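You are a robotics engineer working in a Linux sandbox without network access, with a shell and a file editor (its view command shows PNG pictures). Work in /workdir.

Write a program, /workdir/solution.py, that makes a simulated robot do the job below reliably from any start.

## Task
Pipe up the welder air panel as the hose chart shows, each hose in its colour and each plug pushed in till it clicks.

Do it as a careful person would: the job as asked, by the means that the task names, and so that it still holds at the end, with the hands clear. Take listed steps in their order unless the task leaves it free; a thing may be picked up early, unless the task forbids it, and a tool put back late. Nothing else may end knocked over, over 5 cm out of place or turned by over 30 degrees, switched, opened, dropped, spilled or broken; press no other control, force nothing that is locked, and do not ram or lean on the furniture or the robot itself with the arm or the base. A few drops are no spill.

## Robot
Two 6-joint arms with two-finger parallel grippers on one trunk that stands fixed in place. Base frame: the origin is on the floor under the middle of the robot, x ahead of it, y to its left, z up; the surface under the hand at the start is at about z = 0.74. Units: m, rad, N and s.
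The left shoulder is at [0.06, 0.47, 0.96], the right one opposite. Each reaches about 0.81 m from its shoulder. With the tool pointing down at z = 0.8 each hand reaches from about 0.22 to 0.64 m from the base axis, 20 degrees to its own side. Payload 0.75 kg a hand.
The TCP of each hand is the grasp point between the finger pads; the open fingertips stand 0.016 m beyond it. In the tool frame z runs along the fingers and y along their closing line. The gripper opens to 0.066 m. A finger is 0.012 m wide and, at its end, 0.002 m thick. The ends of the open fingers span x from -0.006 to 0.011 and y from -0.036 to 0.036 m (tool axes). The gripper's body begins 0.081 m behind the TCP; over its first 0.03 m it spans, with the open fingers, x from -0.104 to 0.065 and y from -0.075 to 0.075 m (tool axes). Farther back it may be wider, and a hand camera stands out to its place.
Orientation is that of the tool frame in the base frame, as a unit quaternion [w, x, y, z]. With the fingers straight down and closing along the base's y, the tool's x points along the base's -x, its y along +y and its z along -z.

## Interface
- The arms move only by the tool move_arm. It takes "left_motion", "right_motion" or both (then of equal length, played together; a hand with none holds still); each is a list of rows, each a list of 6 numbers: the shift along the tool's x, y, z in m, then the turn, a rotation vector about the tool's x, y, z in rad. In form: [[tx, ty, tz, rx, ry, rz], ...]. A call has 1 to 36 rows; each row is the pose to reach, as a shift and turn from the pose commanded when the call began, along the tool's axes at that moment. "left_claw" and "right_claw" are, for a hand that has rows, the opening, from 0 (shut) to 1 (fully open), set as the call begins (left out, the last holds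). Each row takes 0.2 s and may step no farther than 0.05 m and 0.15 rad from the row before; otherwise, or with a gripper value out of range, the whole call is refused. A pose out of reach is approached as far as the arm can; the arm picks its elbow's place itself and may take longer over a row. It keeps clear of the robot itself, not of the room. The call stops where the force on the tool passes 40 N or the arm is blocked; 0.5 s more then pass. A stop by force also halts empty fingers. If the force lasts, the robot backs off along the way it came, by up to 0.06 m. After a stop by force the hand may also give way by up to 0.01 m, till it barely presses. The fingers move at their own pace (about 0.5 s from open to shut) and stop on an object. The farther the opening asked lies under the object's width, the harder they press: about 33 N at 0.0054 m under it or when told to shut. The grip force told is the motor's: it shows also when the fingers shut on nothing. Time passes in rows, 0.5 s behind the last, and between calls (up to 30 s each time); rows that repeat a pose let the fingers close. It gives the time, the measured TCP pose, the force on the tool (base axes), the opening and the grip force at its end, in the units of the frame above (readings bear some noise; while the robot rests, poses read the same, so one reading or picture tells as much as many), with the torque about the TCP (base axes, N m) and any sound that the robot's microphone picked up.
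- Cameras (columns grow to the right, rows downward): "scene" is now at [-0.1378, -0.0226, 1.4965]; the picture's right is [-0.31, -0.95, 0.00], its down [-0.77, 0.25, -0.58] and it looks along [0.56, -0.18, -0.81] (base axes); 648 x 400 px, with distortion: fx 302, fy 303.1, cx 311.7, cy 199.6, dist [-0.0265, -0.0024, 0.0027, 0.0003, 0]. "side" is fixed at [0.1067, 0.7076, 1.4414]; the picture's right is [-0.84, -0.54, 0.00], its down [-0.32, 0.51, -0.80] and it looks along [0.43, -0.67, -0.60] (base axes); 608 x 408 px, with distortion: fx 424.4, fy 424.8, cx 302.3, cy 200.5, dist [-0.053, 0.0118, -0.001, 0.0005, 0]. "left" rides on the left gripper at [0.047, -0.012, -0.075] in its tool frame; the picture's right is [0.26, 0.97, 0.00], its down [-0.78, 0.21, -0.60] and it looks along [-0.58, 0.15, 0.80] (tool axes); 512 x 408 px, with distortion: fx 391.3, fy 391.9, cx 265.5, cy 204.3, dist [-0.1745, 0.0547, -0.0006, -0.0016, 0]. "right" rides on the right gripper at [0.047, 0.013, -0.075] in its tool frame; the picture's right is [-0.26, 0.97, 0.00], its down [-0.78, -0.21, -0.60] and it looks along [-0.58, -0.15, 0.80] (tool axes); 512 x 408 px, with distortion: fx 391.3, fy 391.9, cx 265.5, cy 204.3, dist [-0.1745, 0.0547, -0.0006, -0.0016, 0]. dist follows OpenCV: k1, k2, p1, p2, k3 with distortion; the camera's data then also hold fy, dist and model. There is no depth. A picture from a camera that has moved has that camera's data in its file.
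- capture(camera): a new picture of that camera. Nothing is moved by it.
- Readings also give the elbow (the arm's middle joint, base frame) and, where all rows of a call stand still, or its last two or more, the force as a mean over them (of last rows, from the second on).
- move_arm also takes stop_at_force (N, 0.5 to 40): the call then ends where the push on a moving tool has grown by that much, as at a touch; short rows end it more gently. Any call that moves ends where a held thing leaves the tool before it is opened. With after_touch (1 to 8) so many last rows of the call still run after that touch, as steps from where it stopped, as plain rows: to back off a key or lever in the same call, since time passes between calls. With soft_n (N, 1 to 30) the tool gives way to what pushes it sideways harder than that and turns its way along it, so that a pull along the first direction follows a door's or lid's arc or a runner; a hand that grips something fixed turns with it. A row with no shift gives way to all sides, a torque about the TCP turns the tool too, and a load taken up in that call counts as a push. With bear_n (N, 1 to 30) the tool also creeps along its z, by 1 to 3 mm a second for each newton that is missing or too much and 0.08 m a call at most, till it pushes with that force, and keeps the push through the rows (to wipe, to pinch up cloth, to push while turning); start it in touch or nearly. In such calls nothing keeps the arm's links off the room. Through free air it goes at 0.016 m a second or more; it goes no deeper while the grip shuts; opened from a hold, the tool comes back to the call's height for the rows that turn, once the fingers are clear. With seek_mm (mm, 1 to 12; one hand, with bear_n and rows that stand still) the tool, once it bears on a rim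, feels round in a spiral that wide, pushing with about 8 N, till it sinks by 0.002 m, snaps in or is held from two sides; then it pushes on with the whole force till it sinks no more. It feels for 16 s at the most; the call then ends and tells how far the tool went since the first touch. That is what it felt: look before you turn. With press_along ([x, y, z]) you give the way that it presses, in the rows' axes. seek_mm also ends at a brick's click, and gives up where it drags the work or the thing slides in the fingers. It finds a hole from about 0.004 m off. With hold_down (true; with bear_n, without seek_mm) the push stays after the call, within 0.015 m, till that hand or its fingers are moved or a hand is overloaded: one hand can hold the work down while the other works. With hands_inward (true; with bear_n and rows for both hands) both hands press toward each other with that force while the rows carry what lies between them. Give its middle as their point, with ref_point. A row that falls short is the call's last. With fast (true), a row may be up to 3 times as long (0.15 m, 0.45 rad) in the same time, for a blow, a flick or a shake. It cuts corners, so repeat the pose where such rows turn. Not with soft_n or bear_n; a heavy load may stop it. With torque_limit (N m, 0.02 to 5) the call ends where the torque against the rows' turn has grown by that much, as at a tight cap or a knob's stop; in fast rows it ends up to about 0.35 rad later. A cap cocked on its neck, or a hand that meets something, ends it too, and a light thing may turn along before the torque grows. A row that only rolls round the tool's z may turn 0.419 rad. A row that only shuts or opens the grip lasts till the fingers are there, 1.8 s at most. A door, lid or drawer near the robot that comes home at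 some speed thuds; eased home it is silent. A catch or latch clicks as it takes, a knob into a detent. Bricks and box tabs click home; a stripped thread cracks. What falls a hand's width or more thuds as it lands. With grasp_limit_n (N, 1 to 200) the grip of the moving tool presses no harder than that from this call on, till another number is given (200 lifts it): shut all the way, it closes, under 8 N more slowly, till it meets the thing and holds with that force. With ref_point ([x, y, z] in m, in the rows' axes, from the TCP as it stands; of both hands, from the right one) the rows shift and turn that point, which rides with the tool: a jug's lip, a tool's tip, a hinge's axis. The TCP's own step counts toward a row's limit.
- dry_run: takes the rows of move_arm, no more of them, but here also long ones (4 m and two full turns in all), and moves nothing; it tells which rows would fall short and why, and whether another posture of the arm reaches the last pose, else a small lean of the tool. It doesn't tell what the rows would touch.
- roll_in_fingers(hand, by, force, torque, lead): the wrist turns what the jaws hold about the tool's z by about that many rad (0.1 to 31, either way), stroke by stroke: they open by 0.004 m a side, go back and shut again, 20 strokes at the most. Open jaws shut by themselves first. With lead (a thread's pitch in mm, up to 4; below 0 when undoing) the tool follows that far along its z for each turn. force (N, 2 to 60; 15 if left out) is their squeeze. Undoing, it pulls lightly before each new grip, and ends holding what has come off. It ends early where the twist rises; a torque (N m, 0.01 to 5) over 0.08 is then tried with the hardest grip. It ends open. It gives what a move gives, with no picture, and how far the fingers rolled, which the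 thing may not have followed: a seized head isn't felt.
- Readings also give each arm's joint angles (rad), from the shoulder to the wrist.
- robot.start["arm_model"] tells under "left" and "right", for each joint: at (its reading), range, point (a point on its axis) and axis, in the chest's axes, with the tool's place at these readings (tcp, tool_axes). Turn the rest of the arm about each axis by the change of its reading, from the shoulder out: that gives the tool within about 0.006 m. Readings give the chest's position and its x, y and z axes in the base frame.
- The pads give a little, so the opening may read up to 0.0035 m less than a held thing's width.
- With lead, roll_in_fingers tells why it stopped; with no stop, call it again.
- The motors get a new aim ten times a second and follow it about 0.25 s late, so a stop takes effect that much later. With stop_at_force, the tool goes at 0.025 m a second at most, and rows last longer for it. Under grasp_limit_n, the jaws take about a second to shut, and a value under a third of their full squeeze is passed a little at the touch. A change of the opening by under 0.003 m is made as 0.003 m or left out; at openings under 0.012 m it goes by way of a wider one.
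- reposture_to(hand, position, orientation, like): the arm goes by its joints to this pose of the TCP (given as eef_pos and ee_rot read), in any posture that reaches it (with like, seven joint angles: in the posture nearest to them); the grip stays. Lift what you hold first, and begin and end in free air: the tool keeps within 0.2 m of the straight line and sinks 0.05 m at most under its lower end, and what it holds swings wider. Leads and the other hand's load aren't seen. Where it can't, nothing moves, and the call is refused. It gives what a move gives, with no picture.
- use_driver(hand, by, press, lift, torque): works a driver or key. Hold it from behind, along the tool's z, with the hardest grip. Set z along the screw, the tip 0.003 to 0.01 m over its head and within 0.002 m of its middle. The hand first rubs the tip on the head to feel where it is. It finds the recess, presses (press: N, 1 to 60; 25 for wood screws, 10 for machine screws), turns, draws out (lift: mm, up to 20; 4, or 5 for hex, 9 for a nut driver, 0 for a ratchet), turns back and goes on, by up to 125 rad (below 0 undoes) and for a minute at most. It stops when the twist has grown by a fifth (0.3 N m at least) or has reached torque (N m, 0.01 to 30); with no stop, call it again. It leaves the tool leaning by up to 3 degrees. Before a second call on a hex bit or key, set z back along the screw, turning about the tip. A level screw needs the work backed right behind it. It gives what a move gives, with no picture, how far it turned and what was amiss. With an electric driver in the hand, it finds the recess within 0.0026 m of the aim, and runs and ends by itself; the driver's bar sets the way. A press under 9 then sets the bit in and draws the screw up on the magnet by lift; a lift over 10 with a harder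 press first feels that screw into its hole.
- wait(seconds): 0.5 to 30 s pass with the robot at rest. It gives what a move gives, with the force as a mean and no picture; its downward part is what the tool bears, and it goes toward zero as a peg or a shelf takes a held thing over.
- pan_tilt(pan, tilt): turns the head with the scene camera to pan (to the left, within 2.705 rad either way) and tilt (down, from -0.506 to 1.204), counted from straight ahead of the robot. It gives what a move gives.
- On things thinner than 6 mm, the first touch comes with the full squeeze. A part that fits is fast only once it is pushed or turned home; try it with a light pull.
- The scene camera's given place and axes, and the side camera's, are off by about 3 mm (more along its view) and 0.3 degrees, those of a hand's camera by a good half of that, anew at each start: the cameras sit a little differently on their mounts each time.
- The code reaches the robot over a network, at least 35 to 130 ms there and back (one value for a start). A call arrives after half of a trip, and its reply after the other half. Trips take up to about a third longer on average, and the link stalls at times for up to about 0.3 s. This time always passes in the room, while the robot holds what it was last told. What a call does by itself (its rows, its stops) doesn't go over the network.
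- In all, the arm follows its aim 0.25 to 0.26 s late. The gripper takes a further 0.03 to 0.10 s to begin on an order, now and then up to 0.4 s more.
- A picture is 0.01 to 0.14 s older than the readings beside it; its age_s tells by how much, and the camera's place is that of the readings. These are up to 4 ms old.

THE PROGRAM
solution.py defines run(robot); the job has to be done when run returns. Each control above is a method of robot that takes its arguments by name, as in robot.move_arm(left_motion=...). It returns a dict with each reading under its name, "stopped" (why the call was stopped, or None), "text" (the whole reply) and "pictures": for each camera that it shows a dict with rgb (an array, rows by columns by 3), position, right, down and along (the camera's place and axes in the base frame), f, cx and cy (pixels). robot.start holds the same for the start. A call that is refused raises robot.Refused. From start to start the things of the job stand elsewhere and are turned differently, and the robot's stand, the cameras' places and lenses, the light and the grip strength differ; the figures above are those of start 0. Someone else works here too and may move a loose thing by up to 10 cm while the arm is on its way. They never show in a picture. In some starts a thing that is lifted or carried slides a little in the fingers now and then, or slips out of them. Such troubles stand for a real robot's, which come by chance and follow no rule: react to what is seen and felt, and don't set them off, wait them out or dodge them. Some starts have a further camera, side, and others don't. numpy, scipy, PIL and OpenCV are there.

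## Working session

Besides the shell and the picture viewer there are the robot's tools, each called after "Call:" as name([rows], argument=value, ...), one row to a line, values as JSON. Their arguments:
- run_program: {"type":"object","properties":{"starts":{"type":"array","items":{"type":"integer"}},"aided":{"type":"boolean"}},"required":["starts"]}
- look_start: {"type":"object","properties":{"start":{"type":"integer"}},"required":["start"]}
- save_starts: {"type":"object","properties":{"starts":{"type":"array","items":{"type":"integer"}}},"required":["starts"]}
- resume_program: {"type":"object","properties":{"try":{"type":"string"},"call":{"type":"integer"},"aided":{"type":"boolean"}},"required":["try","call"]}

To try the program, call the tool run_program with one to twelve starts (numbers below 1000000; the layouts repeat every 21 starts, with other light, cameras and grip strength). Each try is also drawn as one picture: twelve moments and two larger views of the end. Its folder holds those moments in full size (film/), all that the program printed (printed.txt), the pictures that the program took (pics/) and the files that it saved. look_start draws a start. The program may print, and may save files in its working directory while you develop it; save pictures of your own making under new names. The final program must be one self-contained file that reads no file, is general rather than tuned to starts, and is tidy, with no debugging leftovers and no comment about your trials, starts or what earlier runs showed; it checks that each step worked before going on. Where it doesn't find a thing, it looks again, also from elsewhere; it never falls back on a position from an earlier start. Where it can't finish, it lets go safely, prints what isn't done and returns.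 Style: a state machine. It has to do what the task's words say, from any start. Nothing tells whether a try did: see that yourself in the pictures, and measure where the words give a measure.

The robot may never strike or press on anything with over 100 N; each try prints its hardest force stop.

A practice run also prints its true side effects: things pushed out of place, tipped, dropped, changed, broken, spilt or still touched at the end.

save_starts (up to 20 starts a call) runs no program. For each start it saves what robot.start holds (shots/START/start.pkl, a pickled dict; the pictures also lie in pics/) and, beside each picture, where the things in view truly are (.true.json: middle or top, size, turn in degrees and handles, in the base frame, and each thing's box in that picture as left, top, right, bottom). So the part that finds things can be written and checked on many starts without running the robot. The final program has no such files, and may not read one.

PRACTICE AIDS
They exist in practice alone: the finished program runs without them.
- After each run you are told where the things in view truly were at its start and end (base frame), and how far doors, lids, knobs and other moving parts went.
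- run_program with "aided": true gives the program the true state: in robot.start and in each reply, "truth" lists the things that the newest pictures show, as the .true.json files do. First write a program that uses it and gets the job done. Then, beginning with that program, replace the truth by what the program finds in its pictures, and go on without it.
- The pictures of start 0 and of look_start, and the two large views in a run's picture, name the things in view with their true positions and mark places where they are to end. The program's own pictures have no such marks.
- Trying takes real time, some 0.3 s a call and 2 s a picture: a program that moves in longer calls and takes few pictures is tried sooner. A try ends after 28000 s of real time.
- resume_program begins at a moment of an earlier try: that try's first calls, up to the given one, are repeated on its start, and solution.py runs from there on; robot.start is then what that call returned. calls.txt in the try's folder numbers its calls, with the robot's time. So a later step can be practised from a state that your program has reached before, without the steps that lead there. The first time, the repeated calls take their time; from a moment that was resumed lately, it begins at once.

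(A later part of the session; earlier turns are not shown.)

```bash
cd /workdir && cat src/d_plan.py
```

```text
# ---------------------------------------------------------------- planning a grasp

# The point of a plug's axis by which it is held, and where that lies in tool axes.
GRIP_STATION, GRIP = -7 * MM, np.array([2 * MM, 0, 12.4 * MM])
# The fingers' opening around a plug, the same in a tight spot, and what it reads when they press on the sleeve.
GRIP_OPENING, TIGHT_OPENING, GRIP_GAP = 27 * MM, 21 * MM, 14.5 * MM
# The height of a plug's axis as it is carried over the others.
CARRY_Z = TABLE_Z + 85 * MM
RIGID = 2.0


def hold(axis, tilt, roll=0.0):
    """The tool's axes over a thing that points along axis, the fingers leaning forward by tilt."""
    return upright(axis) @ turn([roll, 0, 0]) @ turn([0, -tilt, 0]) @ np.diag([-1.0, 1, -1])


def backed(tool, distance):
    return shifted(tool, -distance * tool[:3, 2])


def grip_pose(plug, tilt, roll=0.0, skew=0.0):
    axes = turn(UP * skew) @ hold(plug.axis, tilt, roll)
    return pose(axes, plug.at(GRIP_STATION) - axes @ GRIP)


def port_pose(panel, port, held, depth, roll):
    """The tool's pose that has the held plug on the port's axis, its tip this deep inside."""
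    axes = panel.frame[:3, :3] @ turn([roll, 0, 0]) @ held.axes().T
    return pose(axes, panel.ports[port] + depth * panel.inward - axes @ held.at(TIP))


def park_pose(arm):
    return pose(hold(AHEAD, 0), (0.30, 0.47 * arm.side, 0.97))


def raised(arm, tool, height, branch):
    """The tool's pose at this height, drawn toward the shoulder as far as the arm's reach demands."""
    high = shifted(tool, (height - tool[2, 3]) * UP)
    toward = unit((arm.chain.shoulder - high[:3, 3]) * [1, 1, 0])
    options = [shifted(high, distance * toward) for distance in np.arange(0, 0.13, 0.01)]
    return next((option for option in options if arm.solve(option, branch) is not None), tool)


def view_pose(arm, point, distance, yaw=0.0):
    """An easy pose from which the hand's camera sees a point from this distance, after what it costs."""
    sight = place(arm.mount, distance * unit(np.array([0, -0.16, 1])))
    options = []
    for tilt, roll in itertools.product((-0.2, 0, 0.2), np.linspace(-0.45, 0.45, 7)):
        axes = hold(heading(yaw), tilt, roll)
        tool = pose(axes, point - axes @ sight)
        options.append((strain(arm, [tool], 1) + (tilt / 0.2) ** 2 + (roll / 0.3) ** 2, tool))
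    return min(options, key=lambda option: option[0])


def strain(arm, tools, branch):
    """How awkward the worst of these poses is for the arm."""
    worst = 0.0
    for tool in tools:
        joints = arm.solve(tool, branch)
        if joints is None:
            return np.inf
        excess = [(0.5 - abs(joints[4])) / 0.12, (1.15 - joints[2]) / 0.22, (abs(joints[3]) - 1.7) / 0.4,
                  (abs(joints[5]) - 2.4) / 0.3, (joints[1] - 1.05) / 0.08, (joints[2] - 2.6) / 0.15]
        worst = max(worst, np.sum(np.maximum(excess, 0) ** 2))
    return worst


def balls(points, radius, weight):
    """Obstacles as rows of (x, y, z, radius, how bad a touch is)."""
    return np.column_stack([points, np.tile([radius, weight], (len(points), 1))])


def panel_balls(panel):
    profile = [(0, -0.03), (0, -0.015), (0, 0), (0, 0.015), (0, 0.03), (0, 0.048), (0.008, 0.065), (0.008, 0.083),
               (0.008, 0.1), (0.03, 0.1), (0.06, 0.1), (0.13, 0.15), (0.13, 0.2), (0.13, 0.25)]
    points = [(x, y, z) for x, z in profile for y in np.arange(-0.385, 0.386, 0.007)]
    return balls(place(panel.frame, points), 0.0, RIGID)


def plug_balls(plug, seated):
    body = balls([plug.at(along * MM) for along in (-15, -8, 0, 8)], PLUG_RADIUS, RIGID if seated else 0.8)
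    lengths = np.arange(-24, -120, -6) * MM
    strand = plug.seam + lengths[:, None] * plug.axis
    strand[:, 2] = np.maximum(strand[:, 2] - 5 * (lengths - BOOT_END) ** 2, TABLE_Z + 3 * MM)
    return np.vstack([body, balls(strand, 3.5 * MM, 0.25)])


def crowding(tool, opening, obstacles):
    """How badly the gripper meets the obstacles when it closes on a plug from this opening."""
    x, y, z = ((obstacles[:, :3] - tool[:3, 3]) @ tool[:3, :3]).T
    y, rise = np.abs(y), np.clip((17 * MM - z) / (67 * MM), 0, 1.5)
    fingers = np.max([-3 * MM - 19 * MM * rise - x, x - 7 * MM - 13 * MM * rise, z - 17 * MM,
                      y - opening / 2 - 1.5 * MM - 28.5 * MM * rise], axis=0)
    body = np.max([-0.104 - x, x - 0.065, y - 0.075, z + 0.081], axis=0)
    clearance = np.minimum(fingers, body) - obstacles[:, 3]
    if np.any((clearance < 0.5 * MM) & (obstacles[:, 4] >= RIGID)):
        return np.inf
    return np.max(obstacles[:, 4] * (np.clip(4 * MM - clearance, 0, 9 * MM) / (2.5 * MM)) ** 2, initial=0)


def plan_insertion(arm, branch, held, panel, port, obstacles):
    """The best roll about the port's axis with which to push the held plug in, after its cost."""
    options = []
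    for roll in np.linspace(-0.48, 0.48, 9):
        ready, home = (port_pose(panel, port, held, depth, roll) for depth in (-0.03, SEATED_DEPTH))
        cost = strain(arm, [ready, home, backed(home, 0.04)], branch) + (roll / 0.25) ** 2
        options.append((cost + crowding(home, TIGHT_OPENING, obstacles) if cost < np.inf else cost, roll))
    return min(options)


class Grasp(typing.NamedTuple):
    """A way to take a plug; skew turns the fingers from its heading, and they turn it along as they close.

    With a leash, the fingers take the hose that far behind the sleeve, as if a plug lay there.
    """

    cost: float
    arm: Arm
    branch: int
    tilt: float
    roll: float
    skew: float
    opening: float
    target: Plug
    leash: float = 0.0

    def pose(self):
        """The tool's pose; on the bench, the fingertips go down to just over it."""
        tool, height = grip_pose(self.target, self.tilt, self.roll, self.skew), self.target.at(GRIP_STATION)[2] - REST_Z
        if height > 6 * MM:
            return tool
        tips = [place(tool, (FINGER + [0, self.opening / 2, 0]) * [1, side, 1])[:, 2].min() for side in (-1, 1)]
        return shifted(tool, (TABLE_Z + 1.2 * MM + np.clip(height, -MM, 0) - min(tips)) * UP)

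    def costed(self, obstacles):
        """The same, with the cost of the arm's posture and of what is in the way."""
        tool = self.pose()
        cost = self.cost + crowding(tool, self.opening, obstacles)
        if cost < np.inf:
            cost += strain(self.arm, [tool, backed(tool, 0.04), shifted(tool, 0.07 * UP)], self.branch)
        return self._replace(cost=cost)


def plan_grasps(arms, plug, panel, port, obstacles):
    """The ways to take the plug, each costed together with pushing it into its port."""
    lying = plug.seam[2] < TABLE_Z + 3 * PLUG_RADIUS
    rolls = np.linspace(-1, 1, 5) * (0.12 if lying else 0.48)
    skews = (0,) if panel.depth(plug, port) > 0 else (0, -0.2, 0.2, -0.4, 0.4, -0.6, 0.6)
    nearby = obstacles[np.linalg.norm(obstacles[:, :2] - plug.seam[:2], axis=1) < 0.2]
    grasps = []
    for arm, branch, tilt in itertools.product(arms, (1, -1), np.arange(0.25, 0.86, 0.1)):
        held = plug.moved(np.linalg.inv(grip_pose(plug, tilt)))
        cost = min(plan_insertion(arm, branch, held, panel, port, obstacles)[0], 16)
        cost += ((tilt - 0.58) / 0.17) ** 2 + (branch < 0)
        for roll, skew, opening in itertools.product(rolls, skews, (GRIP_OPENING, TIGHT_OPENING)):
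            extra = (roll / rolls[-1]) ** 2 + (skew / 0.17) ** 2 + 1.5 * (opening < GRIP_OPENING)
            grasps.append(Grasp(cost + extra, arm, branch, tilt, roll, skew, opening + 0.025 * abs(skew), plug).costed(nearby))
    return grasps


def plan_drags(arms, plug, strand, obstacles):
    """The ways to take the hose behind a plug, so as to drag the plug to a better place."""
    nearby = obstacles[np.linalg.norm(obstacles[:, :2] - plug.seam[:2], axis=1) < 0.28]
    grasps = []
    for index, (x, y, yaw) in list(enumerate(strand))[1::2]:
        target = Plug(plug.colour, (x, y, REST_Z - 0.7 * MM) - GRIP_STATION * heading(yaw), heading(yaw))
        leash = GRIP_STATION - BOOT_END + 5 * MM * (index + 1)
        for arm, tilt, skew in itertools.product(arms, (0.1, 0.35, 0.6), (0, -0.4, 0.4)):
            cost = (leash / 0.05) ** 2 + (tilt / 0.45) ** 2 + (skew / 0.3) ** 2
            grasps.append(Grasp(cost, arm, 1, tilt, 0.0, skew, GRIP_OPENING, target, leash).costed(nearby))
    return grasps


# ---------------------------------------------------------------- planning the order

# A hose's length from seam to seam, and how near to the carried plug and how far from it the other one comes to lie.
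HOSE_LENGTH, LEAST_SPREAD, MOST_SPREAD = 0.45, 25 * MM, 120 * MM


class End:
    """One end of a hose: the port that it is meant for, and what is known of its plug.

    It is fresh while nothing was moved since it was seen, and tried once it has been pushed into its port.
    """

    def __init__(self, colour, port, panel):
        self.colour, self.port, self.partner, self.view = colour, port, None, None
        self.plug = Plug(colour, np.append(panel.ports[port, :2] - 0.12 * panel.inward[:2], REST_Z), panel.inward)
        self.seated = self.fresh = self.tried = False
        self.lost, self.setbacks = True, 0

    def __str__(self):
        return f"{self.colour} plug for port {self.port + 1}"

    def see(self, plug, view):
        self.plug, self.view, self.lost, self.fresh = plug, view, False, True

    @property
    def waiting(self):
        return not self.seated and self.setbacks <= PATIENCE


def course(first, second):
    """Points of the bench over which the hose with these two plugs runs."""
    leg = (HOSE_LENGTH - np.linalg.norm(first.seam - second.seam)) / 2
    corners = [first.at(TIP), first.at(-leg), second.at(-leg), second.at(TIP)]
    return np.vstack([np.linspace(start, stop, 40) for start, stop in zip(corners, corners[1:])])[:, :2]


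def cover(plug, points):
    """From 0 to 1, how much a hose along these points is in the way of the plug."""
    body = np.linspace(plug.at(BOOT_END), plug.at(TIP), 12)[:, :2]
    return np.clip((0.04 - cdist(body, points).min()) / 0.034, 0, 1) ** 2


def stretch(arms, plug, panel, port):
    """How awkward it is for the better arm to bring the plug to the port."""
    return min([12] + [strain(arm, [grip_pose(each, tilt) for each in (plug, panel.seated(plug.colour, port))], branch)
                       for arm in arms for tilt in (0.35, 0.55, 0.75) for branch in (1, -1)])


class Route:
    """A way to begin a hose: which end goes into which port, and how far past that port it is drawn first.

    The other plug slides up to the panel in its own lane, unless the hose draws or pushes it out of that.
    """

    def __init__(self, end, port, overshoot, panel, arms):
        self.end, self.port, self.other_port = end, port, end.port + end.partner.port - port
        other = end.partner.plug
        side = np.sign((other.seam - end.plug.seam) @ upright(end.plug.axis)[:, 1])
        apart = side * (other.seam - panel.ports[port]) @ panel.left
        spread = np.clip(apart, LEAST_SPREAD, MOST_SPREAD - overshoot)
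        seam = panel.ports[port] + side * spread * panel.left - 0.03 * panel.inward
        self.detour = -side * overshoot * panel.left
        self.landing = Plug(end.colour, np.append(seam[:2], REST_Z), turn(UP * side * 6 * (spread - 0.045)) @ panel.inward)
        self.sweep = np.linspace(other.seam, seam, 20)[:, :2]
        crossed = side * (port - self.other_port) < 0
        self.cost = (stretch(arms, end.plug, panel, port) + stretch(arms, self.landing, panel, self.other_port)
                     + 3 * crossed + overshoot / 0.05 + ((spread - 0.05) / 0.05) ** 2 + (min(apart - spread, 0) / 0.02) ** 2
                     + 3 * end.setbacks + 2 * end.lost)

    def hindrance(self, points, piped):
        """What it adds to the cost that another hose runs along these points."""
        tangled = cdist(course(self.end.plug, self.end.partner.plug), points).min() < 5 * MM
        swept = cdist(self.sweep, points).min() < 10 * MM
        return 6 * cover(self.end.plug, points) + (10 if piped else 3) * cover(self.landing, points) + tangled + 1.5 * swept


def plan_order(ends, panel, arms):
    """The route that begins the cheapest order in which to pipe up the hoses that are not yet begun."""
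    hoses = [(end, end.partner) for end in ends if end.port < end.partner.port]
    courses = [[course(*[panel.seated(end.colour, end.port) if piped or end.seated else end.plug for end in hose])
                for piped in (False, True)] for hose in hoses]
    tables = {}
    for index, hose in enumerate(hoses):
        routes = [Route(end, each.port, overshoot * MM, panel, arms) for end in hose for each in hose
                  for overshoot in (0, 25, 50, 75) if end.waiting and not end.partner.seated]
        if routes:
            tables[index] = routes, np.array([[[route.hindrance(courses[other][piped], piped) * (other != index)
                                                for piped in (0, 1)] for other in range(len(hoses))] for route in routes])

    @functools.cache
    def best(waiting):
        options = [] if waiting else [(0, None)]
        for index in waiting:
            routes, table = tables[index]
            costs = sum(table[:, other, int(other not in waiting)] for other in range(len(hoses)))
            costs = costs + [route.cost for route in routes]
            options.append((costs.min() + 0.97 * best(waiting - {index})[0], routes[costs.argmin()]))
        return min(options, key=lambda option: option[0])

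    return best(frozenset(tables))[1]
```

```bash
cd /workdir && cat src/e_job.py
```

```text
# ---------------------------------------------------------------- the job

class State(enum.Enum):
    READ = enum.auto()
    SURVEY = enum.auto()
    CHOOSE = enum.auto()
    FIND = enum.auto()
    APPROACH = enum.auto()
    GRASP = enum.auto()
    CARRY = enum.auto()
    ALIGN = enum.auto()
    INSERT = enum.auto()
    PUSH = enum.auto()
    RELEASE = enum.auto()
    SET_DOWN = enum.auto()
    RECOVER = enum.auto()
    INSPECT = enum.auto()
    FINISH = enum.auto()
    DONE = enum.auto()


class Job:
    """The state machine: each state is a method that gives the next state."""

    MOST_TROUBLES = 60
    # Where the tip is aimed, as (left, up) from the hole's middle, after so many misses.
    AIMS = MM * np.array([[0, 0], [0, 0], [0, 1.2], [0, -1.2]])
    # The forces of the pushes on a plug's latch.
    PUSHES = (22, 29, 38, 48)
    # Where a plug is sought, as (ahead, left) of where it was thought to be.
    SEARCH = ((0, 0), (-0.03, 0.05), (-0.03, -0.05), (-0.13, 0), (-0.11, 0.14), (-0.11, -0.14),
              (0.02, 0.16), (0.02, -0.16), (-0.21, 0.08), (-0.21, -0.08))

    def __init__(self, robot):
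        self.robot = robot
        self.arms = [Arm(robot, hand) for hand in HANDS]
        self.calibration = self.arm = self.end = self.route = self.plan = self.lead = None
        self.ends, self.roll, self.misses = [], 0.0, 0
        self.chance = np.random.default_rng(0)

    def run(self):
        state, troubles = State.READ, 0
        while state is not State.DONE:
            try:
                state = getattr(self, state.name.lower())()
            except (Trouble, self.robot.Refused) as trouble:
                print(f"{state.name.lower()}, {self.end or 'panel'}: {trouble}")
                troubles += 1
                if state is State.FINISH:
                    state = State.DONE
                elif state is State.READ or troubles > self.MOST_TROUBLES:
                    state = State.FINISH
                else:
                    state = State.CHOOSE if state is State.RECOVER else State.RECOVER

    # ---- what is known

    @property
    def panel(self):
        return self.calibration.panel

    @property
    def carried(self):
        return self.arm.held.moved(self.arm.tool)

    def seated_plugs(self):
        return [self.panel.seated(end.colour, end.port) for end in self.ends if end.seated]

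    def obstacles(self):
        """All that the hand has to keep clear of while it works on the present end."""
        rows = [panel_balls(self.panel)] + [plug_balls(plug, True) for plug in self.seated_plugs()]
        return np.vstack(rows + [plug_balls(end.plug, False) for end in self.ends
                                 if not (end.seated or end.lost or end is self.end)])

    def look(self):
        return self.arm.look(self.seated_plugs())

    def note(self, view, colours=COLOURS):
        """Matches the plugs in a picture to the ends that are not yet seated."""
        panel = self.panel
        for colour in colours:
            ends = []
            for end in (end for end in self.ends if end.colour == colour and not end.seated):
                plug = find_in_port(view, colour, panel, end.port) if end.tried else None
                if plug is None:
                    ends.append(end)
                else:
                    end.see(plug, view)
                    end.seated = panel.depth(plug, end.port) > SEATED_DEPTH - 1.8 * MM
            plugs = find_plugs(view, colour, panel, [end.plug for end in ends if end.fresh]) if ends else []
            if plugs:
                gains = np.array([[plug.score - 0.45 - np.sum((plug.seam - end.plug.seam) ** 2) / (0.6 if end.lost else 0.06)
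                                   for end in ends] for plug in plugs]).clip(0)
                for row, column in zip(*linear_sum_assignment(gains, maximize=True)):
                    if gains[row, column] > 0:
                        ends[column].see(plugs[row], view)

    def tip_error(self):
        """Where the held plug's tip is from its port, as (inward, left, up)."""
        panel = self.panel
        return panel.local(self.carried.at(TIP)) - panel.local(panel.ports[self.end.port])

    def glide(self, depth):
        """Where the tip should be from its port at this depth.

        It comes in on a slope, from above and from the robot's middle, so that no joint has to turn back.
        """
        slope = 0.22 * max(-depth - 3 * MM, 0)
        return np.append(depth, self.AIMS[self.misses] + [-self.arm.side * slope, slope])

    def glide_pose(self, depth):
        tool = port_pose(self.panel, self.end.port, self.arm.held, 0, self.roll)
        return shifted(tool, self.panel.frame[:3, :3] @ self.glide(depth))

    def drawn_back(self):
        """The tool's pose with the held plug just off the bench and clear of the plugs in the ports."""
        tip = self.carried.at(TIP)
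        back = max(self.panel.local(tip)[0] + 0.045, 0)
        return shifted(self.arm.tool, max(REST_Z + 5 * MM - tip[2], 0) * UP - back * self.panel.inward)

    def check_hold(self):
        """Looks at the held plug and its port, and makes sure that the plug still sits well in the fingers."""
        if abs(self.arm.gap - GRIP_GAP) > 2 * MM:
            raise Trouble("the plug has slipped from the fingers")
        self.look()
        held, leniency = self.arm.held, self.end.setbacks / PATIENCE
        along, _, rise = (held.at(GRIP_STATION) - GRIP) @ held.axes()
        pitch = np.arctan2(held.axis[2], -held.axis[0]) - self.plan.tilt
        if held.score < 0.58 - 0.2 * leniency or rise < -3 * MM * (1 + leniency) or abs(along) > 10 * MM or abs(pitch) > 0.3:
            raise Trouble("the plug sits badly in the fingers")

    # ---- moves

    def reach(self, goal, branch=1, opening=None):
        """Takes the empty hand to a pose high over the hoses."""
        if self.arm.branch != branch or self.arm.astray:
            self.arm.jump(self.arm.solve(goal, branch))
        self.arm.travel([goal], opening=opening)

    def use(self, arm):
        """Makes this the working arm, with the other one out of its way."""
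        if self.arm not in (None, arm):
            self.reach(park_pose(self.arm))
        self.arm = arm

    def overlook(self, point, distance, arms, yaw=0.0):
        """Brings the camera of one of these arms over a point; tells whether one gets there."""
        options = [(*view_pose(arm, point, distance, yaw), arm) for arm in arms]
        cost, goal, arm = min(options, key=lambda option: option[0] + 3 * (option[2] is not self.arm))
        if cost < np.inf:
            self.use(arm)
            self.reach(goal, opening=FULL_OPENING)
        return cost < np.inf

    def creep(self, depth):
        """Takes the held plug's tip a short step along its glide, making up for most of its error."""
        error = self.tip_error()
        shift = self.panel.frame[:3, :3] @ (self.glide(depth) - error + 0.25 * (error - self.glide(error[0])))
        if self.arm.slide(shifted(self.arm.tool, shift), self.arm.lead)["stopped"]:
            raise Trouble("the plug was stopped on its way to the port")

    def press(self, origin, depth, force, pulse=False):
        """Aims the held plug this far along the port's axis from origin, and with this force beyond that."""
        arm, inward = self.arm, self.panel.inward
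        reply = arm.slide(shifted(origin, depth * inward), self.lead + arm.give(force * inward, arm.held.at(TIP)), pulse)
        self.end.seated = any(sound in str(reply.get("heard")) for sound in ("snap", "click"))
        if not self.end.seated and self.tip_error()[0] > SEATED_DEPTH + 7 * MM:
            raise Trouble("the plug gives way in the fingers")

    def mouth_pose(self):
        """The tool's pose, as it is turned now, with the held plug's tip in the port's mouth."""
        return shifted(self.arm.tool, self.panel.frame[:3, :3] @ (self.glide(0) - self.tip_error()))

    def let_go(self):
        """Opens the fingers, and draws the hand out along them and up."""
        arm = self.arm
        arm.held = None
        arm.grip(max(GRIP_OPENING - 3 * MM, arm.gap + 4 * MM))
        if arm.astray:
            arm.jump(arm.joints)
        clear = backed(arm.tool, 0.035)
        high = raised(arm, shifted(clear, -0.015 * self.panel.inward), max(0.87, clear[2, 3]), arm.branch)
        arm.travel([clear, high], step=0.025)

    # ---- states

    def read(self):
        """Finds the panel and reads the chart with the head's camera."""
        for arm in self.arms:
            arm.jump(arm.solve(park_pose(arm), 1))
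        for pan, tilt in ((0.0, 0.78), (-0.1, 0.68), (0.1, 0.6), (0.0, 0.86)):
            self.robot.pan_tilt(pan=pan, tilt=tilt)
            view = View(self.robot.capture(camera="scene")["pictures"]["scene"])
            panel = find_panel(view)
            chart = None if panel is None else read_chart(view, Panel(*panel))
            if chart:
                break
        else:
            raise Trouble("the panel or its chart was not found")
        self.calibration = Calibration(panel)
        for arm in self.arms:
            arm.calibration = self.calibration
        for colour, ports in chart:
            first, second = (End(colour, port, self.panel) for port in ports)
            first.partner, second.partner = second, first
            self.ends += [first, second]
        return State.SURVEY

    def survey(self):
        """Looks over the hoses and the ports with both hands."""
        for arm, sideways in itertools.product(self.arms[::-1], (0.36, 0.2, 0.05)):
            if self.overlook(place(self.panel.frame, (-0.12, arm.side * sideways, -PORT_HEIGHT)), 0.3, [arm]):
                self.note(self.look())
        return State.CHOOSE

    def choose(self):
        """Picks the next end: that of a hose that is begun, else the first of the best order."""
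        ends = [end for end in self.ends if end.waiting]
        begun = [end for end in ends if end.partner.seated or self.panel.depth(end.plug, end.port) > 0]
        self.end = self.route = None
        if not ends:
            return State.INSPECT
        if begun:
            self.end = min(begun, key=lambda end: not end.tried)
        else:
            self.route = plan_order(self.ends, self.panel, self.arms)
            self.end = self.route.end
            self.end.port, self.end.partner.port = self.route.port, self.route.other_port
        return State.APPROACH if self.end.fresh else State.FIND

    def find(self):
        """Looks for the plug where it is thought to be, then farther and farther around, until it is seen well."""
        end, spot = self.end, self.end.plug.seam
        for count, shift in enumerate(self.SEARCH):
            yaw = self.chance.uniform(-0.5, 0.5) if count or end.setbacks else 0.0
            point = spot + np.append(shift, 0)
            point -= max(self.panel.local(point)[0] + 0.02, 0) * self.panel.inward
            end.lost = end.lost or count > 2
            if self.overlook(point, 0.28 if count else 0.24, self.arms, yaw):
                self.note(self.look())
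            if end.seated or end.fresh and end.plug.score > 0.68 - 0.08 * count:
                return State.CHOOSE
        raise Trouble("the plug was not found")

    def approach(self):
        """Plans the grasp, brings the hand close and measures the plug from there.

        Where the plug is hard to take, or was missed again and again, its hose is taken instead.
        """
        end, obstacles = self.end, self.obstacles()
        grasps = plan_grasps(self.arms, end.plug, self.panel, end.port, obstacles)
        if self.panel.depth(end.plug, end.port) < 0:
            grasps += plan_drags(self.arms, end.plug, trace_hose(end.view, end.plug), obstacles)
        reluctance = -4 if end.setbacks % 3 == 2 else 13
        costs = [grasp.cost + (grasp.arm is not self.arm) + reluctance * (grasp.leash > 0) for grasp in grasps]
        plan = grasps[np.argmin(costs + min(end.setbacks, 4) * self.chance.random(len(grasps)))]
        if plan.cost == np.inf:
            raise Trouble("the plug cannot be taken where it lies")
        self.use(plan.arm)
        arm, near = plan.arm, backed(plan.pose(), 0.04)
        high = raised(arm, near, near[2, 3] + 0.05, plan.branch)
        if arm.astray or arm.branch != plan.branch or np.linalg.norm((arm.tool - near)[:2, 3]) > 0.15:
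            self.reach(raised(arm, high, high[2, 3] + 0.04, plan.branch), plan.branch)
        arm.travel([high, near] if arm.tool[2, 3] > high[2, 3] else [near], opening=plan.opening + 12 * MM)
        before = end.plug
        self.note(self.look(), [end.colour])
        if end.seated:
            return State.RELEASE
        if np.linalg.norm(end.plug.seam - before.seam) > 8 * MM or end.plug.axis @ before.axis < 0.97:
            raise Trouble("the plug is not where it was")
        self.plan = plan if plan.leash else plan._replace(target=end.plug)
        return State.GRASP

    def grasp(self):
        """Goes down along the fingers and closes them on the plug's sleeve, or on its hose."""
        arm, plan, goal = self.arm, self.plan, self.plan.pose()
        for end in self.ends:
            end.fresh = False
        arm.move([backed(goal, 0.02), backed(goal, 0.004), goal], step=0.016, opening=plan.opening, rest=1)
        if np.linalg.norm((arm.tool - goal)[:3, 3]) > 6 * MM and arm.force[2] > 10 or arm.astray:
            raise Trouble("something is in the way of the fingers")
        arm.settle(goal, GRIP, 1.8 * MM)
        arm.grip(0)
        if not (2 * MM < arm.gap < 16 * MM if plan.leash else abs(arm.gap - GRIP_GAP) < 0.8 * MM):
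            raise Trouble(f"the fingers closed to {arm.gap / MM:.1f} mm")
        held = plan.target.moved(np.linalg.inv(arm.tool))
        axis = unit(held.axis * [1, 0, 1])
        arm.held = Plug(held.colour, held.at(GRIP_STATION) * [1, 0, 1] + (plan.leash - GRIP_STATION) * axis, axis)
        self.roll, self.misses = plan.roll, 0
        if plan.leash:
            return State.SET_DOWN
        depth = self.panel.depth(plan.target, self.end.port)
        if depth > 6 * MM and self.end.setbacks % 2:
            arm.move([shifted(arm.tool, 1.5 * MM * self.panel.inward)])
            return State.INSERT
        return State.ALIGN if depth > 0 else State.CARRY

    def carry(self):
        """Draws the plug clear, lifts it over the hoses and brings it in front of its port."""
        arm, end, panel = self.arm, self.end, self.panel
        cost, self.roll = plan_insertion(arm, arm.branch, arm.held, panel, end.port, self.obstacles())
        if cost > 12 + 3 * end.setbacks:
            return State.SET_DOWN
        clear, ready = self.drawn_back(), self.glide_pose(-0.028)
        over = shifted(ready, (CARRY_Z - panel.middle[2]) * UP - 0.012 * panel.inward)
        goals = [clear, shifted(clear, (CARRY_Z - place(clear, arm.held.seam)[2]) * UP)]
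        if self.route:
            end.partner.plug = self.route.landing
            goals.append(shifted(over, self.route.detour - 0.02 * panel.inward))
        arm.travel(goals + [over, ready], step=0.03)
        self.check_hold()
        return State.ALIGN

    def align(self):
        """Runs the plug's tip up to the hole, steered by a picture that shows both."""
        self.arm.travel([self.glide_pose(-0.032), self.glide_pose(-0.018)], step=0.012)
        for depth in (-13, -9):
            self.creep(depth * MM)
        self.check_hold()
        for depth in (-6, -3.5, -1):
            self.creep(depth * MM)
        return State.INSERT

    def insert(self):
        """Feels the tip into the hole, in short steps and with little force."""
        self.end.tried, self.lead = True, self.arm.lead
        origin, depth, force = self.mouth_pose(), self.tip_error()[0], 0
        while depth < 6.5 * MM and force <= (6 if depth < 3 * MM else 12):
            self.press(origin, depth + 3 * MM, force)
            before, depth = depth, self.tip_error()[0]
            force += 3 * (depth - before < 2 * MM)
        if depth > 4.5 * MM:
            return State.RELEASE if self.end.seated else State.PUSH
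        if self.misses + 1 == len(self.AIMS):
            raise Trouble("the plug did not find its hole")
        self.misses += 1
        self.arm.move([self.arm.tool])
        return State.ALIGN

    def push(self):
        """Pushes the plug home, harder each time, until it clicks; without a click it is looked at afresh."""
        origin = self.mouth_pose()
        for force in self.PUSHES:
            self.press(origin, SEATED_DEPTH - 2 * MM, force, pulse=True)
            if self.end.seated:
                return State.RELEASE
        self.end.plug = self.panel.seated(self.end.colour, self.end.port)
        self.end.setbacks += 1
        return State.RELEASE

    def release(self):
        """Stops pushing and lets go."""
        self.arm.move([self.arm.tool])
        self.let_go()
        return State.CHOOSE

    def set_down(self):
        """Lays the held plug on a free part of the bench before its port, pointing at the panel."""
        arm, end, panel = self.arm, self.end, self.panel
        end.setbacks += 1
        obstacles, options = self.obstacles(), []
        lift = (30 * MM if self.plan.leash else CARRY_Z - REST_Z) * UP
        for back, sideways in itertools.product((0.06, 0.08, 0.1, 0.13), np.arange(-0.25, 0.251, 0.01)):
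            seam = panel.ports[end.port] - back * panel.inward + sideways * panel.left
            plug = Plug(end.colour, np.append(seam[:2], REST_Z), panel.inward)
            axes = upright(plug.axis) @ arm.held.axes().T
            tool = pose(axes, plug.seam + 2 * MM * UP - axes @ arm.held.seam)
            cost = strain(arm, [tool, shifted(tool, lift)], arm.branch) + crowding(tool, 0.035, obstacles)
            cost += (sideways / 0.05) ** 2 + ((back - 0.085) / 0.03) ** 2 + min(end.setbacks, 3) * self.chance.random()
            options.append((cost + np.sum((plug.seam - self.carried.seam) ** 2) / (0.004 if self.plan.leash else 0.04), plug, tool))
        _, end.plug, tool = min(options, key=lambda option: option[0])
        clear = self.drawn_back()
        arm.move([clear, shifted(clear, ((tool - clear)[2, 3] * UP + lift).clip(0)), shifted(tool, lift), tool], step=0.025)
        self.let_go()
        return State.CHOOSE

    def recover(self):
        """After a setback: lays down what is still held, unless it sticks in its port, and clears the hand."""
        arm, end = self.arm, self.end
        if arm.held is not None:
            end.plug = self.carried
            if arm.gap > 2 * MM and not 4.5 * MM < self.panel.depth(end.plug, end.port) < SEATED_DEPTH + 5 * MM:
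                with contextlib.suppress(Trouble, self.robot.Refused):
                    return self.set_down()
        if end is not None:
            end.setbacks += 1
            end.fresh = False
        self.let_go()
        return State.CHOOSE

    def inspect(self):
        """Looks along the ports; where one is empty or its plug is not home, that end is taken up again."""
        for ports in np.split(np.arange(len(self.panel.ports)), 4)[::self.arm.side]:
            if not self.overlook(self.panel.ports[ports].mean(0) - 0.02 * self.panel.inward, 0.24, self.arms):
                continue
            view = self.arm.look()
            for end in (end for end in self.ends if end.seated and end.port in ports):
                plug = find_in_port(view, end.colour, self.panel, end.port)
                if end.port in view.rings or plug and self.panel.depth(plug, end.port) < SEATED_DEPTH - 2.6 * MM:
                    end.plug = self.panel.seated(end.colour, end.port)
                    end.seated, end.fresh, end.setbacks = False, False, end.setbacks + 1
        return State.CHOOSE if any(end.waiting for end in self.ends) else State.FINISH

    def finish(self):
        """Tells what is left undone, and parks the hand."""
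        for end in self.ends:
            if not end.seated:
                print(f"Not done: the {end} is not plugged in.")
        if not self.ends:
            print("Not done: no hose is plugged in.")
        if self.arm is not None:
            if self.arm.tool[2, 3] < 0.86 or self.arm.held is not None:
                self.let_go()
            self.reach(park_pose(self.arm), opening=FULL_OPENING)
        return State.DONE


def run(robot):
    Job(robot).run()
```

```bash
cd /workdir && cat src/b_plug.py src/b_panel.py
```

```text
# ---------------------------------------------------------------- the plugs

def probe_table():
    """Points on and beside a plug as (along, lean, spread, sideways, part).

    A point lies at along + lean * c + spread * |c| on the axis, c being the cotangent of the
    angle between the axis and the line of sight.
    """
    rows = []
    for side in (-6, -3, 0, 3, 6):
        height = np.sqrt(64 - side ** 2)
        rows += [(-17.5 * (1 - f), height * f, -height * (1 - f), side, 0) for f in (0.1, 0.37, 0.63, 0.9)]
        rows += [(along, height, 0, side, 1) for along in (2, 5.5, 9)]
    for sign in (-1, 1):
        rows += [(along, 0, 0, 10 * sign, 2) for along in (-16, -11, -6, -1)]
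        rows += [(along, 0, -3, 7.3 * sign, 3) for along in (-20.5, -24)]
        rows += [(along, 0, -3, 1.2 * sign, 4) for along in (-22, -26, -30)]
    rows = np.array(rows)
    return rows[:, :4].T * MM, rows[:, 4] == np.arange(5)[:, None]


PROBES, PROBE_PARTS = probe_table()

# A plug's radius along its axis, its rims as (along, radius, way out, kind, degrees between points),
# and the stations at which its flanks are sought.
PROFILE = MM * np.array([[-34, -26.1, -26, -18.1, -18, -17, 11.5, 12, 12.1, 20, 22, 25, 27, 28],
                         [3, 3, 3.6, 5, 7, 8, 8, 7.6, 2.8, 2.8, 3.2, 3.1, 2.2, 0]])
RIMS = ((0, 8, 1, "seam", 9), (-17.4, 7.7, -1, "coloured", 10), (11.8, 7.8, 1, "steel", 12),
        (-18, 5.05, 1, "crease", 18), (-26, 3.5, 1, "crease", 24))
FLANKS = np.array([-30, -27.5, -24.5, -22, -19.5, -15, -12.5, -10, -7.5, -5, -2.5, 2, 4.5, 7, 9.5, 15, 22.5])


def plug_score(view, colour, seams, axes):
    """For each pose, how well the picture shows a plug there: 1 is a perfect match."""
    sight = unit(seams - view.eye)
    cosine = np.clip((sight * axes).sum(-1, keepdims=True), -0.95, 0.95)
    cot = cosine / np.sqrt(1 - cosine ** 2)
    along = PROBES[0] + PROBES[1] * cot + PROBES[2] * np.abs(cot)
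    sideways = unit(np.cross(sight, axes))
    pixels = view.project(seams[:, None] + along[..., None] * axes[:, None] + PROBES[3][:, None] * sideways[:, None])
    seen = view.visible(pixels).astype(np.float32)
    values = sample(view.colour(colour), pixels)
    if colour == "black":
        values = np.clip((values - 0.42) / 0.28, 0, 1)
    unseen = np.array([0.4, 0.6, 0.2, 0.2, 0.7], np.float32)
    share = ((values * seen) @ PROBE_PARTS.T + ((1 - seen) @ PROBE_PARTS.T) * unseen) / PROBE_PARTS.sum(1)
    return share @ [1.0, -0.6, -0.6, -0.25, 0.3] - 0.3


def climb(view, colour, build, values, spans, rounds=4):
    """Searches the parameters of build(values) -> (seams, axes) for the best plug_score."""
    draws = np.random.default_rng(0).uniform(-1, 1, (rounds, 300, len(values)))
    draws[:, 0] = 0
    for k in range(rounds):
        trials = values + draws[k] * spans * 0.55 ** k
        scores = plug_score(view, colour, *build(trials))
        values = trials[scores.argmax()]
    seams, axes = build(values[None])
    return Plug(colour, seams[0], axes[0], scores.max())


def pierces(starts, ways, sign):
    """Whether rays in a plug's own axes meet its body, ahead of their starts (sign 1) or behind (-1)."""
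    steps = sign * np.arange(1, 50) * MM
    points = starts[:, None] + steps[:, None] * ways[:, None]
    radii = np.interp(points[..., 0], *PROFILE, left=0, right=0)
    return (np.hypot(points[..., 1], points[..., 2]) < radii - 0.15 * MM).any(1)


def outline(plug, eye):
    """The edges of a plug that the eye sees.

    Gives points in the plug's own axes, the way across the edge at each, and whether its colour ends there.
    """
    eye = (eye - plug.seam) @ upright(plug.axis)
    forward, near = np.array([1.0, 0, 0]), unit(eye * [0, 1, 1])
    sideways = np.cross(forward, near)
    rows = []
    for along, radius, way, kind, step in RIMS:
        angles = np.radians(np.arange(-180, 180, step))[:, None]
        radial = np.cos(angles) * near + np.sin(angles) * sideways
        points = MM * (along * forward + radius * radial)
        across = unit(np.cross(np.cross(forward, radial), points - eye))
        across *= way * np.sign(across[:, :1])
        rows += [(point, out, kind) for point, out in zip(points, across) if abs(out[0]) > 0.15]
    for along in FLANKS * MM:
        radius = np.interp(along, *PROFILE)
        cosine = min(radius / np.hypot(*eye[1:]), 1)
        for sign in (-1, 1):
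            out = cosine * near + sign * np.sqrt(1 - cosine ** 2) * sideways
            rows.append((along * forward + radius * out, out, "coloured" if along < 0 else "steel"))
    ball = (TIP - 3 * MM) * forward
    ahead = unit(np.cross(sideways, ball - eye))
    for angle in np.radians(np.arange(-75, 76, 15)):
        out = np.cos(angle) * ahead * np.sign(ahead[0]) + np.sin(angle) * sideways
        rows.append((ball + 3 * MM * out, out, "steel"))
    points, across, kinds = (np.array(column) for column in zip(*rows))
    beside = points + 0.5 * MM * across * np.isin(kinds, ("coloured", "steel"))[:, None]
    sight = unit(points - eye)
    free = ~pierces(beside, sight, 1) | np.isin(kinds, ("seam", "crease"))
    kept = free & ~pierces(beside, sight, -1)
    return points[kept], across[kept], np.isin(kinds[kept], ("coloured", "seam"))


def fit_plug(view, plug, axes, middle, slack, reaches=(2.5, 1.8, 1.2, 0.8)):
    """Fits a plug's outline to the picture's edges; its score tells the share of them that is found.

    The plug is expected at middle, pointing along the first of axes; slack tells how far off it may
    be along the three axes and in its turn about the second and third.
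    """
    def build(values):
        return Plug(plug.colour, middle + axes @ values[:3], axes @ heading(values[4], values[3]))

    local = axes.T @ plug.axis
    values = np.append(axes.T @ (plug.seam - middle), [np.arcsin(local[2]), np.arctan2(local[1], local[0])])
    pixel = np.linalg.norm(plug.seam - view.eye) / view.focal[0]
    for reach in reaches:
        now = build(values)
        body, across, coloured = outline(now, view.eye)
        frame = pose(upright(now.axis), now.seam)
        starts = view.project(place(frame, body))
        normals = unit(view.project(place(frame, body + MM * across)) - starts)
        span = reach * MM / pixel + 1
        steps = np.arange(-span - 2, span + 2.01, 0.5)
        pixels = starts[:, None] + steps[:, None] * normals[:, None]
        rgb = ndimage.gaussian_filter1d(sample(view.smooth, pixels), 1.4, axis=1, order=1)
        strength = np.linalg.norm(rgb, axis=2)
        share = sample(view.colour(plug.colour), pixels)
        drop = np.clip(np.roll(share, 4, 1) - np.roll(share, -4, 1), 0, 0.5) * 2
        strength[coloured] *= (0.1 + drop)[coloured]
        best = (strength * np.exp(-0.5 * (steps / span) ** 2))[:, 4:-4].argmax(1) + 4
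        rows = np.arange(len(body))
        peak = strength[rows[:, None], best[:, None] + np.arange(-2, 3)] ** 2
        offsets = steps[best] + 0.5 * (peak @ np.arange(-2, 3)) / (peak.sum(1) + 1e-12)
        seen = view.visible(starts) & view.visible(starts + 3 * normals)
        weights = seen * np.minimum(strength[rows, best] / np.where(coloured, 0.02, 0.012), 1)

        def misses(trial):
            moved = build(trial)
            spin = turn(np.cross(now.axis, moved.axis)) @ frame[:3, :3]
            return ((view.project(moved.seam + body @ spin.T) - starts) * normals).sum(1) - offsets

        slopes, first = jacobian(misses, values), values
        for _ in range(6):
            miss = slopes @ (values - first) - offsets
            trust = weights / (1 + (miss / (0.5 + 0.2 * reach * MM / pixel)) ** 2) ** 2
            pull = 1 / np.array(slack) ** 2 / (1 + (values / slack / 2) ** 2)
            values = values - np.linalg.solve((slopes.T * trust) @ slopes + np.diag(pull),
                                              slopes.T @ (trust * miss) + pull * values)
    plug = build(values)
    plug.score = np.sum(np.sqrt(weights) / (1 + (miss / (0.8 + 0.15 * MM / pixel)) ** 4)) / max(seen.sum(), 30)
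    return plug


def fit_held(view, expected):
    """The plug between the fingers, in tool axes; expected is about where it should be."""
    guess, axes = expected.moved(view.tool), view.tool[:3, :3] @ expected.axes()
    starts = [guess]
    for pitch in np.radians(np.arange(-27, 28, 9)):
        def build(trials):
            return guess.seam + trials @ axes.T, np.tile(axes @ heading(0, pitch), (len(trials), 1))

        starts.append(climb(view, expected.colour, build, np.zeros(3), [10 * MM, 3 * MM, 6 * MM]))
    for _ in range(3):
        fits = [fit_plug(view, start, axes, guess.seam, [5 * MM, 1.5 * MM, 3 * MM, 0.15, 0.02]) for start in starts]
        best = max(fits, key=lambda plug: plug.score - 0.15 * np.linalg.norm(plug.axis - guess.axis))
        if best.score > 0.76:
            break
        sight = unit(best.seam - view.eye)
        starts = [best] + [Plug(best.colour, best.seam + depth * MM * sight, turn(pitch * axes[:, 1]) @ best.axis)
                           for depth in (-8, -3, 3, 8) for pitch in (-0.1, 0, 0.1)]
    return best.moved(np.linalg.inv(view.tool))


def sleeve_spots(view, colour):
    """Pixels in the middle of patches of this colour that are about as thick as a sleeve."""
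    inside = ((view.colour(colour) > 0.56) & (view.open > 0)).astype(np.uint8)
    inside = cv2.morphologyEx(inside, cv2.MORPH_CLOSE, np.ones((3, 3), np.uint8))
    depth = cv2.GaussianBlur(cv2.distanceTransform(inside, cv2.DIST_L2, 5), (0, 0), 1.0)
    rows, columns = np.nonzero((depth == ndimage.maximum_filter(depth, 9)) & (depth > 1))
    pixels = np.column_stack([columns, rows]).astype(float)
    sink = -view.rays(pixels)[:, 2]
    distance = (view.eye[2] - TABLE_Z - PLUG_RADIUS) / np.maximum(sink, 1e-3)
    thickness = depth[rows, columns] * distance / view.focal[0]
    kept = []
    for k in np.argsort(-thickness):
        apart = all(np.linalg.norm(pixels[k] - pixels[j]) > 1.2 * depth[rows[j], columns[j]] for j in kept)
        if apart and 3.8 * MM < thickness[k] < 22 * MM and distance[k] < 1.5:
            kept.append(k)
    return pixels[kept]


def fit_lying(view, plug):
    """Fits a plug that is expected to lie on the bench about here; its score is for edges and colours together."""
    middle = np.append(plug.seam[:2], REST_Z)
    plug = fit_plug(view, plug, upright(unit(plug.axis * [1, 1, 0])), middle, [0.02, 0.02, 1.5 * MM, 0.06, 0.3])
    plug.score = 0.65 * plug.score + 0.35 * plug_score(view, plug.colour, plug.seam[None], plug.axis[None])[0]
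    return plug


def refit(view, plug):
    """The best fit close to a guess."""
    shifts = MM * np.array([(0, 0, 0), (-4, 0, 0), (4, 0, 0), (0, -3, 0), (0, 3, 0), (-3, 0, 4), (3, 0, 4)])
    fits = [fit_lying(view, plug.moved(pose(position=shift))) for shift in shifts @ upright(plug.axis).T]
    return max(fits, key=lambda fit: fit.score)


def guess_plugs(view, colour, panel):
    """Rough poses of plugs on the bench, from the patches of their colour."""
    for pixel in sleeve_spots(view, colour):
        ray, ground = view.rays(pixel), view.on_plane(pixel, UP * REST_Z, UP)
        if not (-0.45 < panel.local(ground)[0] < 0.01 and abs(ground[1]) < 0.7):
            continue

        def build(trials):
            axes = heading(trials[:, 3], trials[:, 4])
            middles = ground + np.outer(trials[:, 2] / ray[2], ray) + trials[:, :2] @ np.eye(3)[:2]
            return middles - SLEEVE_END / 2 * axes, axes

        trials = np.array([(dx, dy, 0, yaw, 0) for yaw in np.radians(np.arange(0, 360, 12))
                           for dx in (-3 * MM, 0, 3 * MM) for dy in (-3 * MM, 0, 3 * MM)])
        scores = plug_score(view, colour, *build(trials))
        if scores.max() > 0.2:
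            for spans in ([4 * MM, 4 * MM, 0, 0.25, 0], [4 * MM, 4 * MM, 9 * MM, 0.25, 0.2]):
                yield climb(view, colour, build, trials[scores.argmax()], spans)


def find_plugs(view, colour, panel, hints=()):
    """The loose plugs of this colour that the picture shows, the surest first; hints are where some were before."""
    plugs = [fit_lying(view, guess) for guess in guess_plugs(view, colour, panel) if guess.score > 0.3]
    plugs += [refit(view, hint) for hint in hints if view.visible(view.project(hint.seam))]
    kept = []
    for plug in sorted(plugs, key=lambda plug: -plug.score):
        if all(np.linalg.norm(plug.at(-9 * MM) - other.at(-9 * MM)) > 16 * MM for other in kept):
            plug = refit(view, plug) if 0.42 < plug.score < 0.72 else plug
            in_front = panel.local(np.array([plug.at(TIP), plug.at(-0.04)]))[:, 0].max() < 8 * MM
            if in_front and plug.score > (0.6 if colour == "black" else 0.52):
                kept.append(plug)
    return kept


def find_in_port(view, colour, panel, port):
    """The plug of this colour that sticks in a port, however deep, or None."""
    home, axes = panel.seated(colour, port), panel.frame[:3, :3]
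    if port in view.rings or not view.visible(view.project(home.seam)):
        return None

    def build(trials):
        return home.seam + trials @ axes.T, np.tile(home.axis, (len(trials), 1))

    guess = climb(view, colour, build, np.array([-4 * MM, 0, 0]), [9 * MM, 4 * MM, 2 * MM])
    plug = max((fit_plug(view, start, axes, home.seam, [0.01, 3 * MM, 1.5 * MM, 0.03, 0.03]) for start in (guess, home)),
               key=lambda fit: fit.score)
    depth, sideways, rise = (plug.seam - home.seam) @ axes
    plausible = -SEATED_DEPTH < depth < 4 * MM and np.hypot(sideways, rise) < 3.5 * MM
    tinted = colour == "black" or plug_score(view, colour, plug.seam[None], plug.axis[None])[0] > 0.25
    return plug if plausible and tinted and plug.score > 0.5 else None


def trace_hose(view, plug):
    """Follows the hose over the bench from a plug's boot; gives rows of (x, y, heading), 5 mm apart."""
    bends = np.array(list(itertools.product(np.linspace(-0.25, 0.25, 15), repeat=3)))
    yaws = np.arctan2(plug.axis[1], plug.axis[0]) + np.cumsum(np.repeat(bends, 6, axis=1), axis=1)
    points = plug.at(BOOT_END) - 5 * MM * np.cumsum(heading(yaws), axis=1)
    points[..., 2] = np.maximum(np.linspace(REST_Z, TABLE_Z - 4 * MM, 18), TABLE_Z + 3 * MM)
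    middle, left, right = (sample(view.colour(plug.colour) * view.open, view.project(points + side * heading(yaws + np.pi / 2)))
                           for side in (0, 6 * MM, -6 * MM))
    ridge = middle - 0.4 * (left + right)
    best = (ridge.mean(1) - 0.5 * (bends ** 2).sum(1)).argmax()
    return np.column_stack([points[best, :, :2], yaws[best]])[:np.sum(np.cumsum(ridge[best] < 0.2) < 5)]

# ---------------------------------------------------------------- the panel

def find_panel(view):
    """The panel's (x, y, yaw, z) from its row of blue rings in a head picture, or None."""
    blue = (view.rgb[..., 2] - view.rgb[..., :2].mean(2)) / (view.rgb.mean(2) + 0.1)
    xs, ys = np.arange(0.3, 0.85, 2 * MM), np.arange(-0.7, 0.7, 2 * MM)
    z = TABLE_Z + PORT_HEIGHT
    plane = np.stack(np.broadcast_arrays(xs[:, None], ys[None], z), -1)
    flat = sample(np.minimum(blue, 0.5), view.project(plane))
    spots = ndimage.gaussian_filter(flat, 3) - ndimage.gaussian_filter(flat, 8)

    def rings(x, y, yaw):
        x, y, yaw = (np.asarray(value)[..., None] for value in (x, y, yaw))
        cells = np.stack([y + np.cos(yaw) * Panel.SIDEWAYS - ys[0], x - np.sin(yaw) * Panel.SIDEWAYS - xs[0]], -1)
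        return sample(spots, cells / (2 * MM))

    best, spans = np.array([0.56, 0.0, 0.0]), np.array([0.16, 0.24, 0.3])
    for counts, cap in (((55, 81, 41), 0.04), ((9, 9, 9), 0.2), ((9, 9, 9), 0.2)):
        grid = np.meshgrid(*[middle + span * np.linspace(-1, 1, n) for middle, span, n in zip(best, spans, counts)])
        score = np.minimum(rings(*grid), cap).sum(-1)
        best = np.array([values.flat[score.argmax()] for values in grid])
        spans = 3 * spans / counts
    return np.append(best, z) if np.sum(rings(*best) > 0.02) >= 13 else None


def spot_rings(view, panel):
    """Blue rings on the panel's face, as (sideways, upward) from its middle."""
    across = panel.local(view.eye)[1] + np.arange(-0.3, 0.3, MM)
    rise = np.arange(-0.06, 0.06, MM)
    pixels = view.project(panel.middle + across[None, :, None] * panel.left + rise[:, None, None] * UP)
    seen = view.visible(pixels).astype(np.float32)
    blue = sample(view.colour("blue"), pixels) * seen
    radius = np.hypot(*np.mgrid[-16:17, -16:17])
    parts = [(radius > 6.5) & (radius < 9.5), radius < 4.5, (radius > 12) & (radius < 15)]
    kernels = [part.astype(np.float32) / part.sum() for part in parts]
    band, hole, outside = (cv2.filter2D(blue, -1, kernel) / np.maximum(cv2.filter2D(seen, -1, kernel), least)
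                           for kernel, least in zip(kernels, (0.6, 0.3, 0.4)))
    score = band - hole - 2 * outside
    rows, columns = np.nonzero((score == ndimage.maximum_filter(score, 21)) & (score > 0.45))
    return np.column_stack([across[columns], rise[rows]])


def measure_ring(view, panel, centre):
    """Fits circles to the outer and inner rim of the ring near centre.

    Gives the ring's middle as (column, row, log of its distance) with the covariance of that, or None.
    """
    angles = np.linspace(0, 2 * np.pi, 48, endpoint=False)
    around = np.column_stack([np.cos(angles), np.sin(angles)])
    face = panel.frame[:3, 1:3].T
    radii = np.arange(2, 15, 0.2) * MM
    pixels = view.project(centre + radii[None, :, None] * (around @ face)[:, None])
    rgb = sample(view.rgb, pixels)
    slope = ndimage.gaussian_filter1d(rgb[..., 2] - rgb[..., :2].mean(-1), 2, axis=1, order=1)
    share = sample(view.colour("blue"), pixels)
    spokes = np.arange(len(angles))
    points, wanted = [], []
    for radius, sign in ((RING_RADIUS, -1), (RING_INSIDE, 1)):
        rise = sign * slope * (np.roll(share, -6 * sign, 1) > 0.4) * (np.roll(share, 6 * sign, 1) < 0.4)
        rim = (rise * (np.abs(radii - radius) < 3 * MM))[:, 4:-4].argmax(1) + 4
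        near = np.maximum(rise[spokes[:, None], rim[:, None] + np.arange(-3, 4)], 0) ** 2
        found = (near[:, 3] > 0) & view.visible(pixels[spokes, rim])
        reach = radii[rim] + 0.2 * MM * (near @ np.arange(-3, 4)) / (near.sum(1) + 1e-12)
        points += list((around * reach[:, None])[found])
        wanted += [radius] * found.sum()
    if len(points) < 24:
        return None
    points, wanted = np.array(points), np.array(wanted)

    middles = np.mgrid[-12:13, -12:13].reshape(2, -1).T * 0.25 * MM
    misses = np.linalg.norm(points[None] - middles[:, None], axis=2) - wanted
    circle = np.append(middles[np.minimum(np.abs(misses), 0.6 * MM).sum(1).argmin()], RING_RADIUS)
    pixel = np.linalg.norm(centre - view.eye) / view.focal[0]
    for limit in (0.8 * MM, 0.5 * MM, 0.3 * MM):
        miss = np.linalg.norm(points - circle[:2], axis=1) - wanted * circle[2] / RING_RADIUS
        good = np.abs(miss) < limit + 0.5 * pixel
        if good.sum() < 24 or np.sum(good & (wanted == RING_RADIUS)) < 12:
            return None
        slopes = np.column_stack([unit(points - circle[:2]), wanted / RING_RADIUS])[good]
        spread = np.linalg.inv(slopes.T @ slopes + np.diag([0, 0, 1.0]) + 1e-6 * np.eye(3))
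        circle += spread @ (slopes.T @ miss[good] + [0, 0, RING_RADIUS - circle[2]])

    def reading(values):
        middle = centre + values[:2] @ face
        return np.append(view.project(middle), np.log(np.linalg.norm(middle - view.eye) * RING_RADIUS / values[2]))

    change = jacobian(reading, circle)
    floor = np.diag([0.4, 0.4, 0.01 + 0.3 * pixel / RING_RADIUS]) ** 2
    return reading(circle), change @ spread @ change.T * pixel ** 2 + floor


def jacobian(function, values, step=1e-5):
    base = function(values)
    return np.column_stack([(function(values + step * axis) - base) / step for axis in np.eye(len(values))])
```

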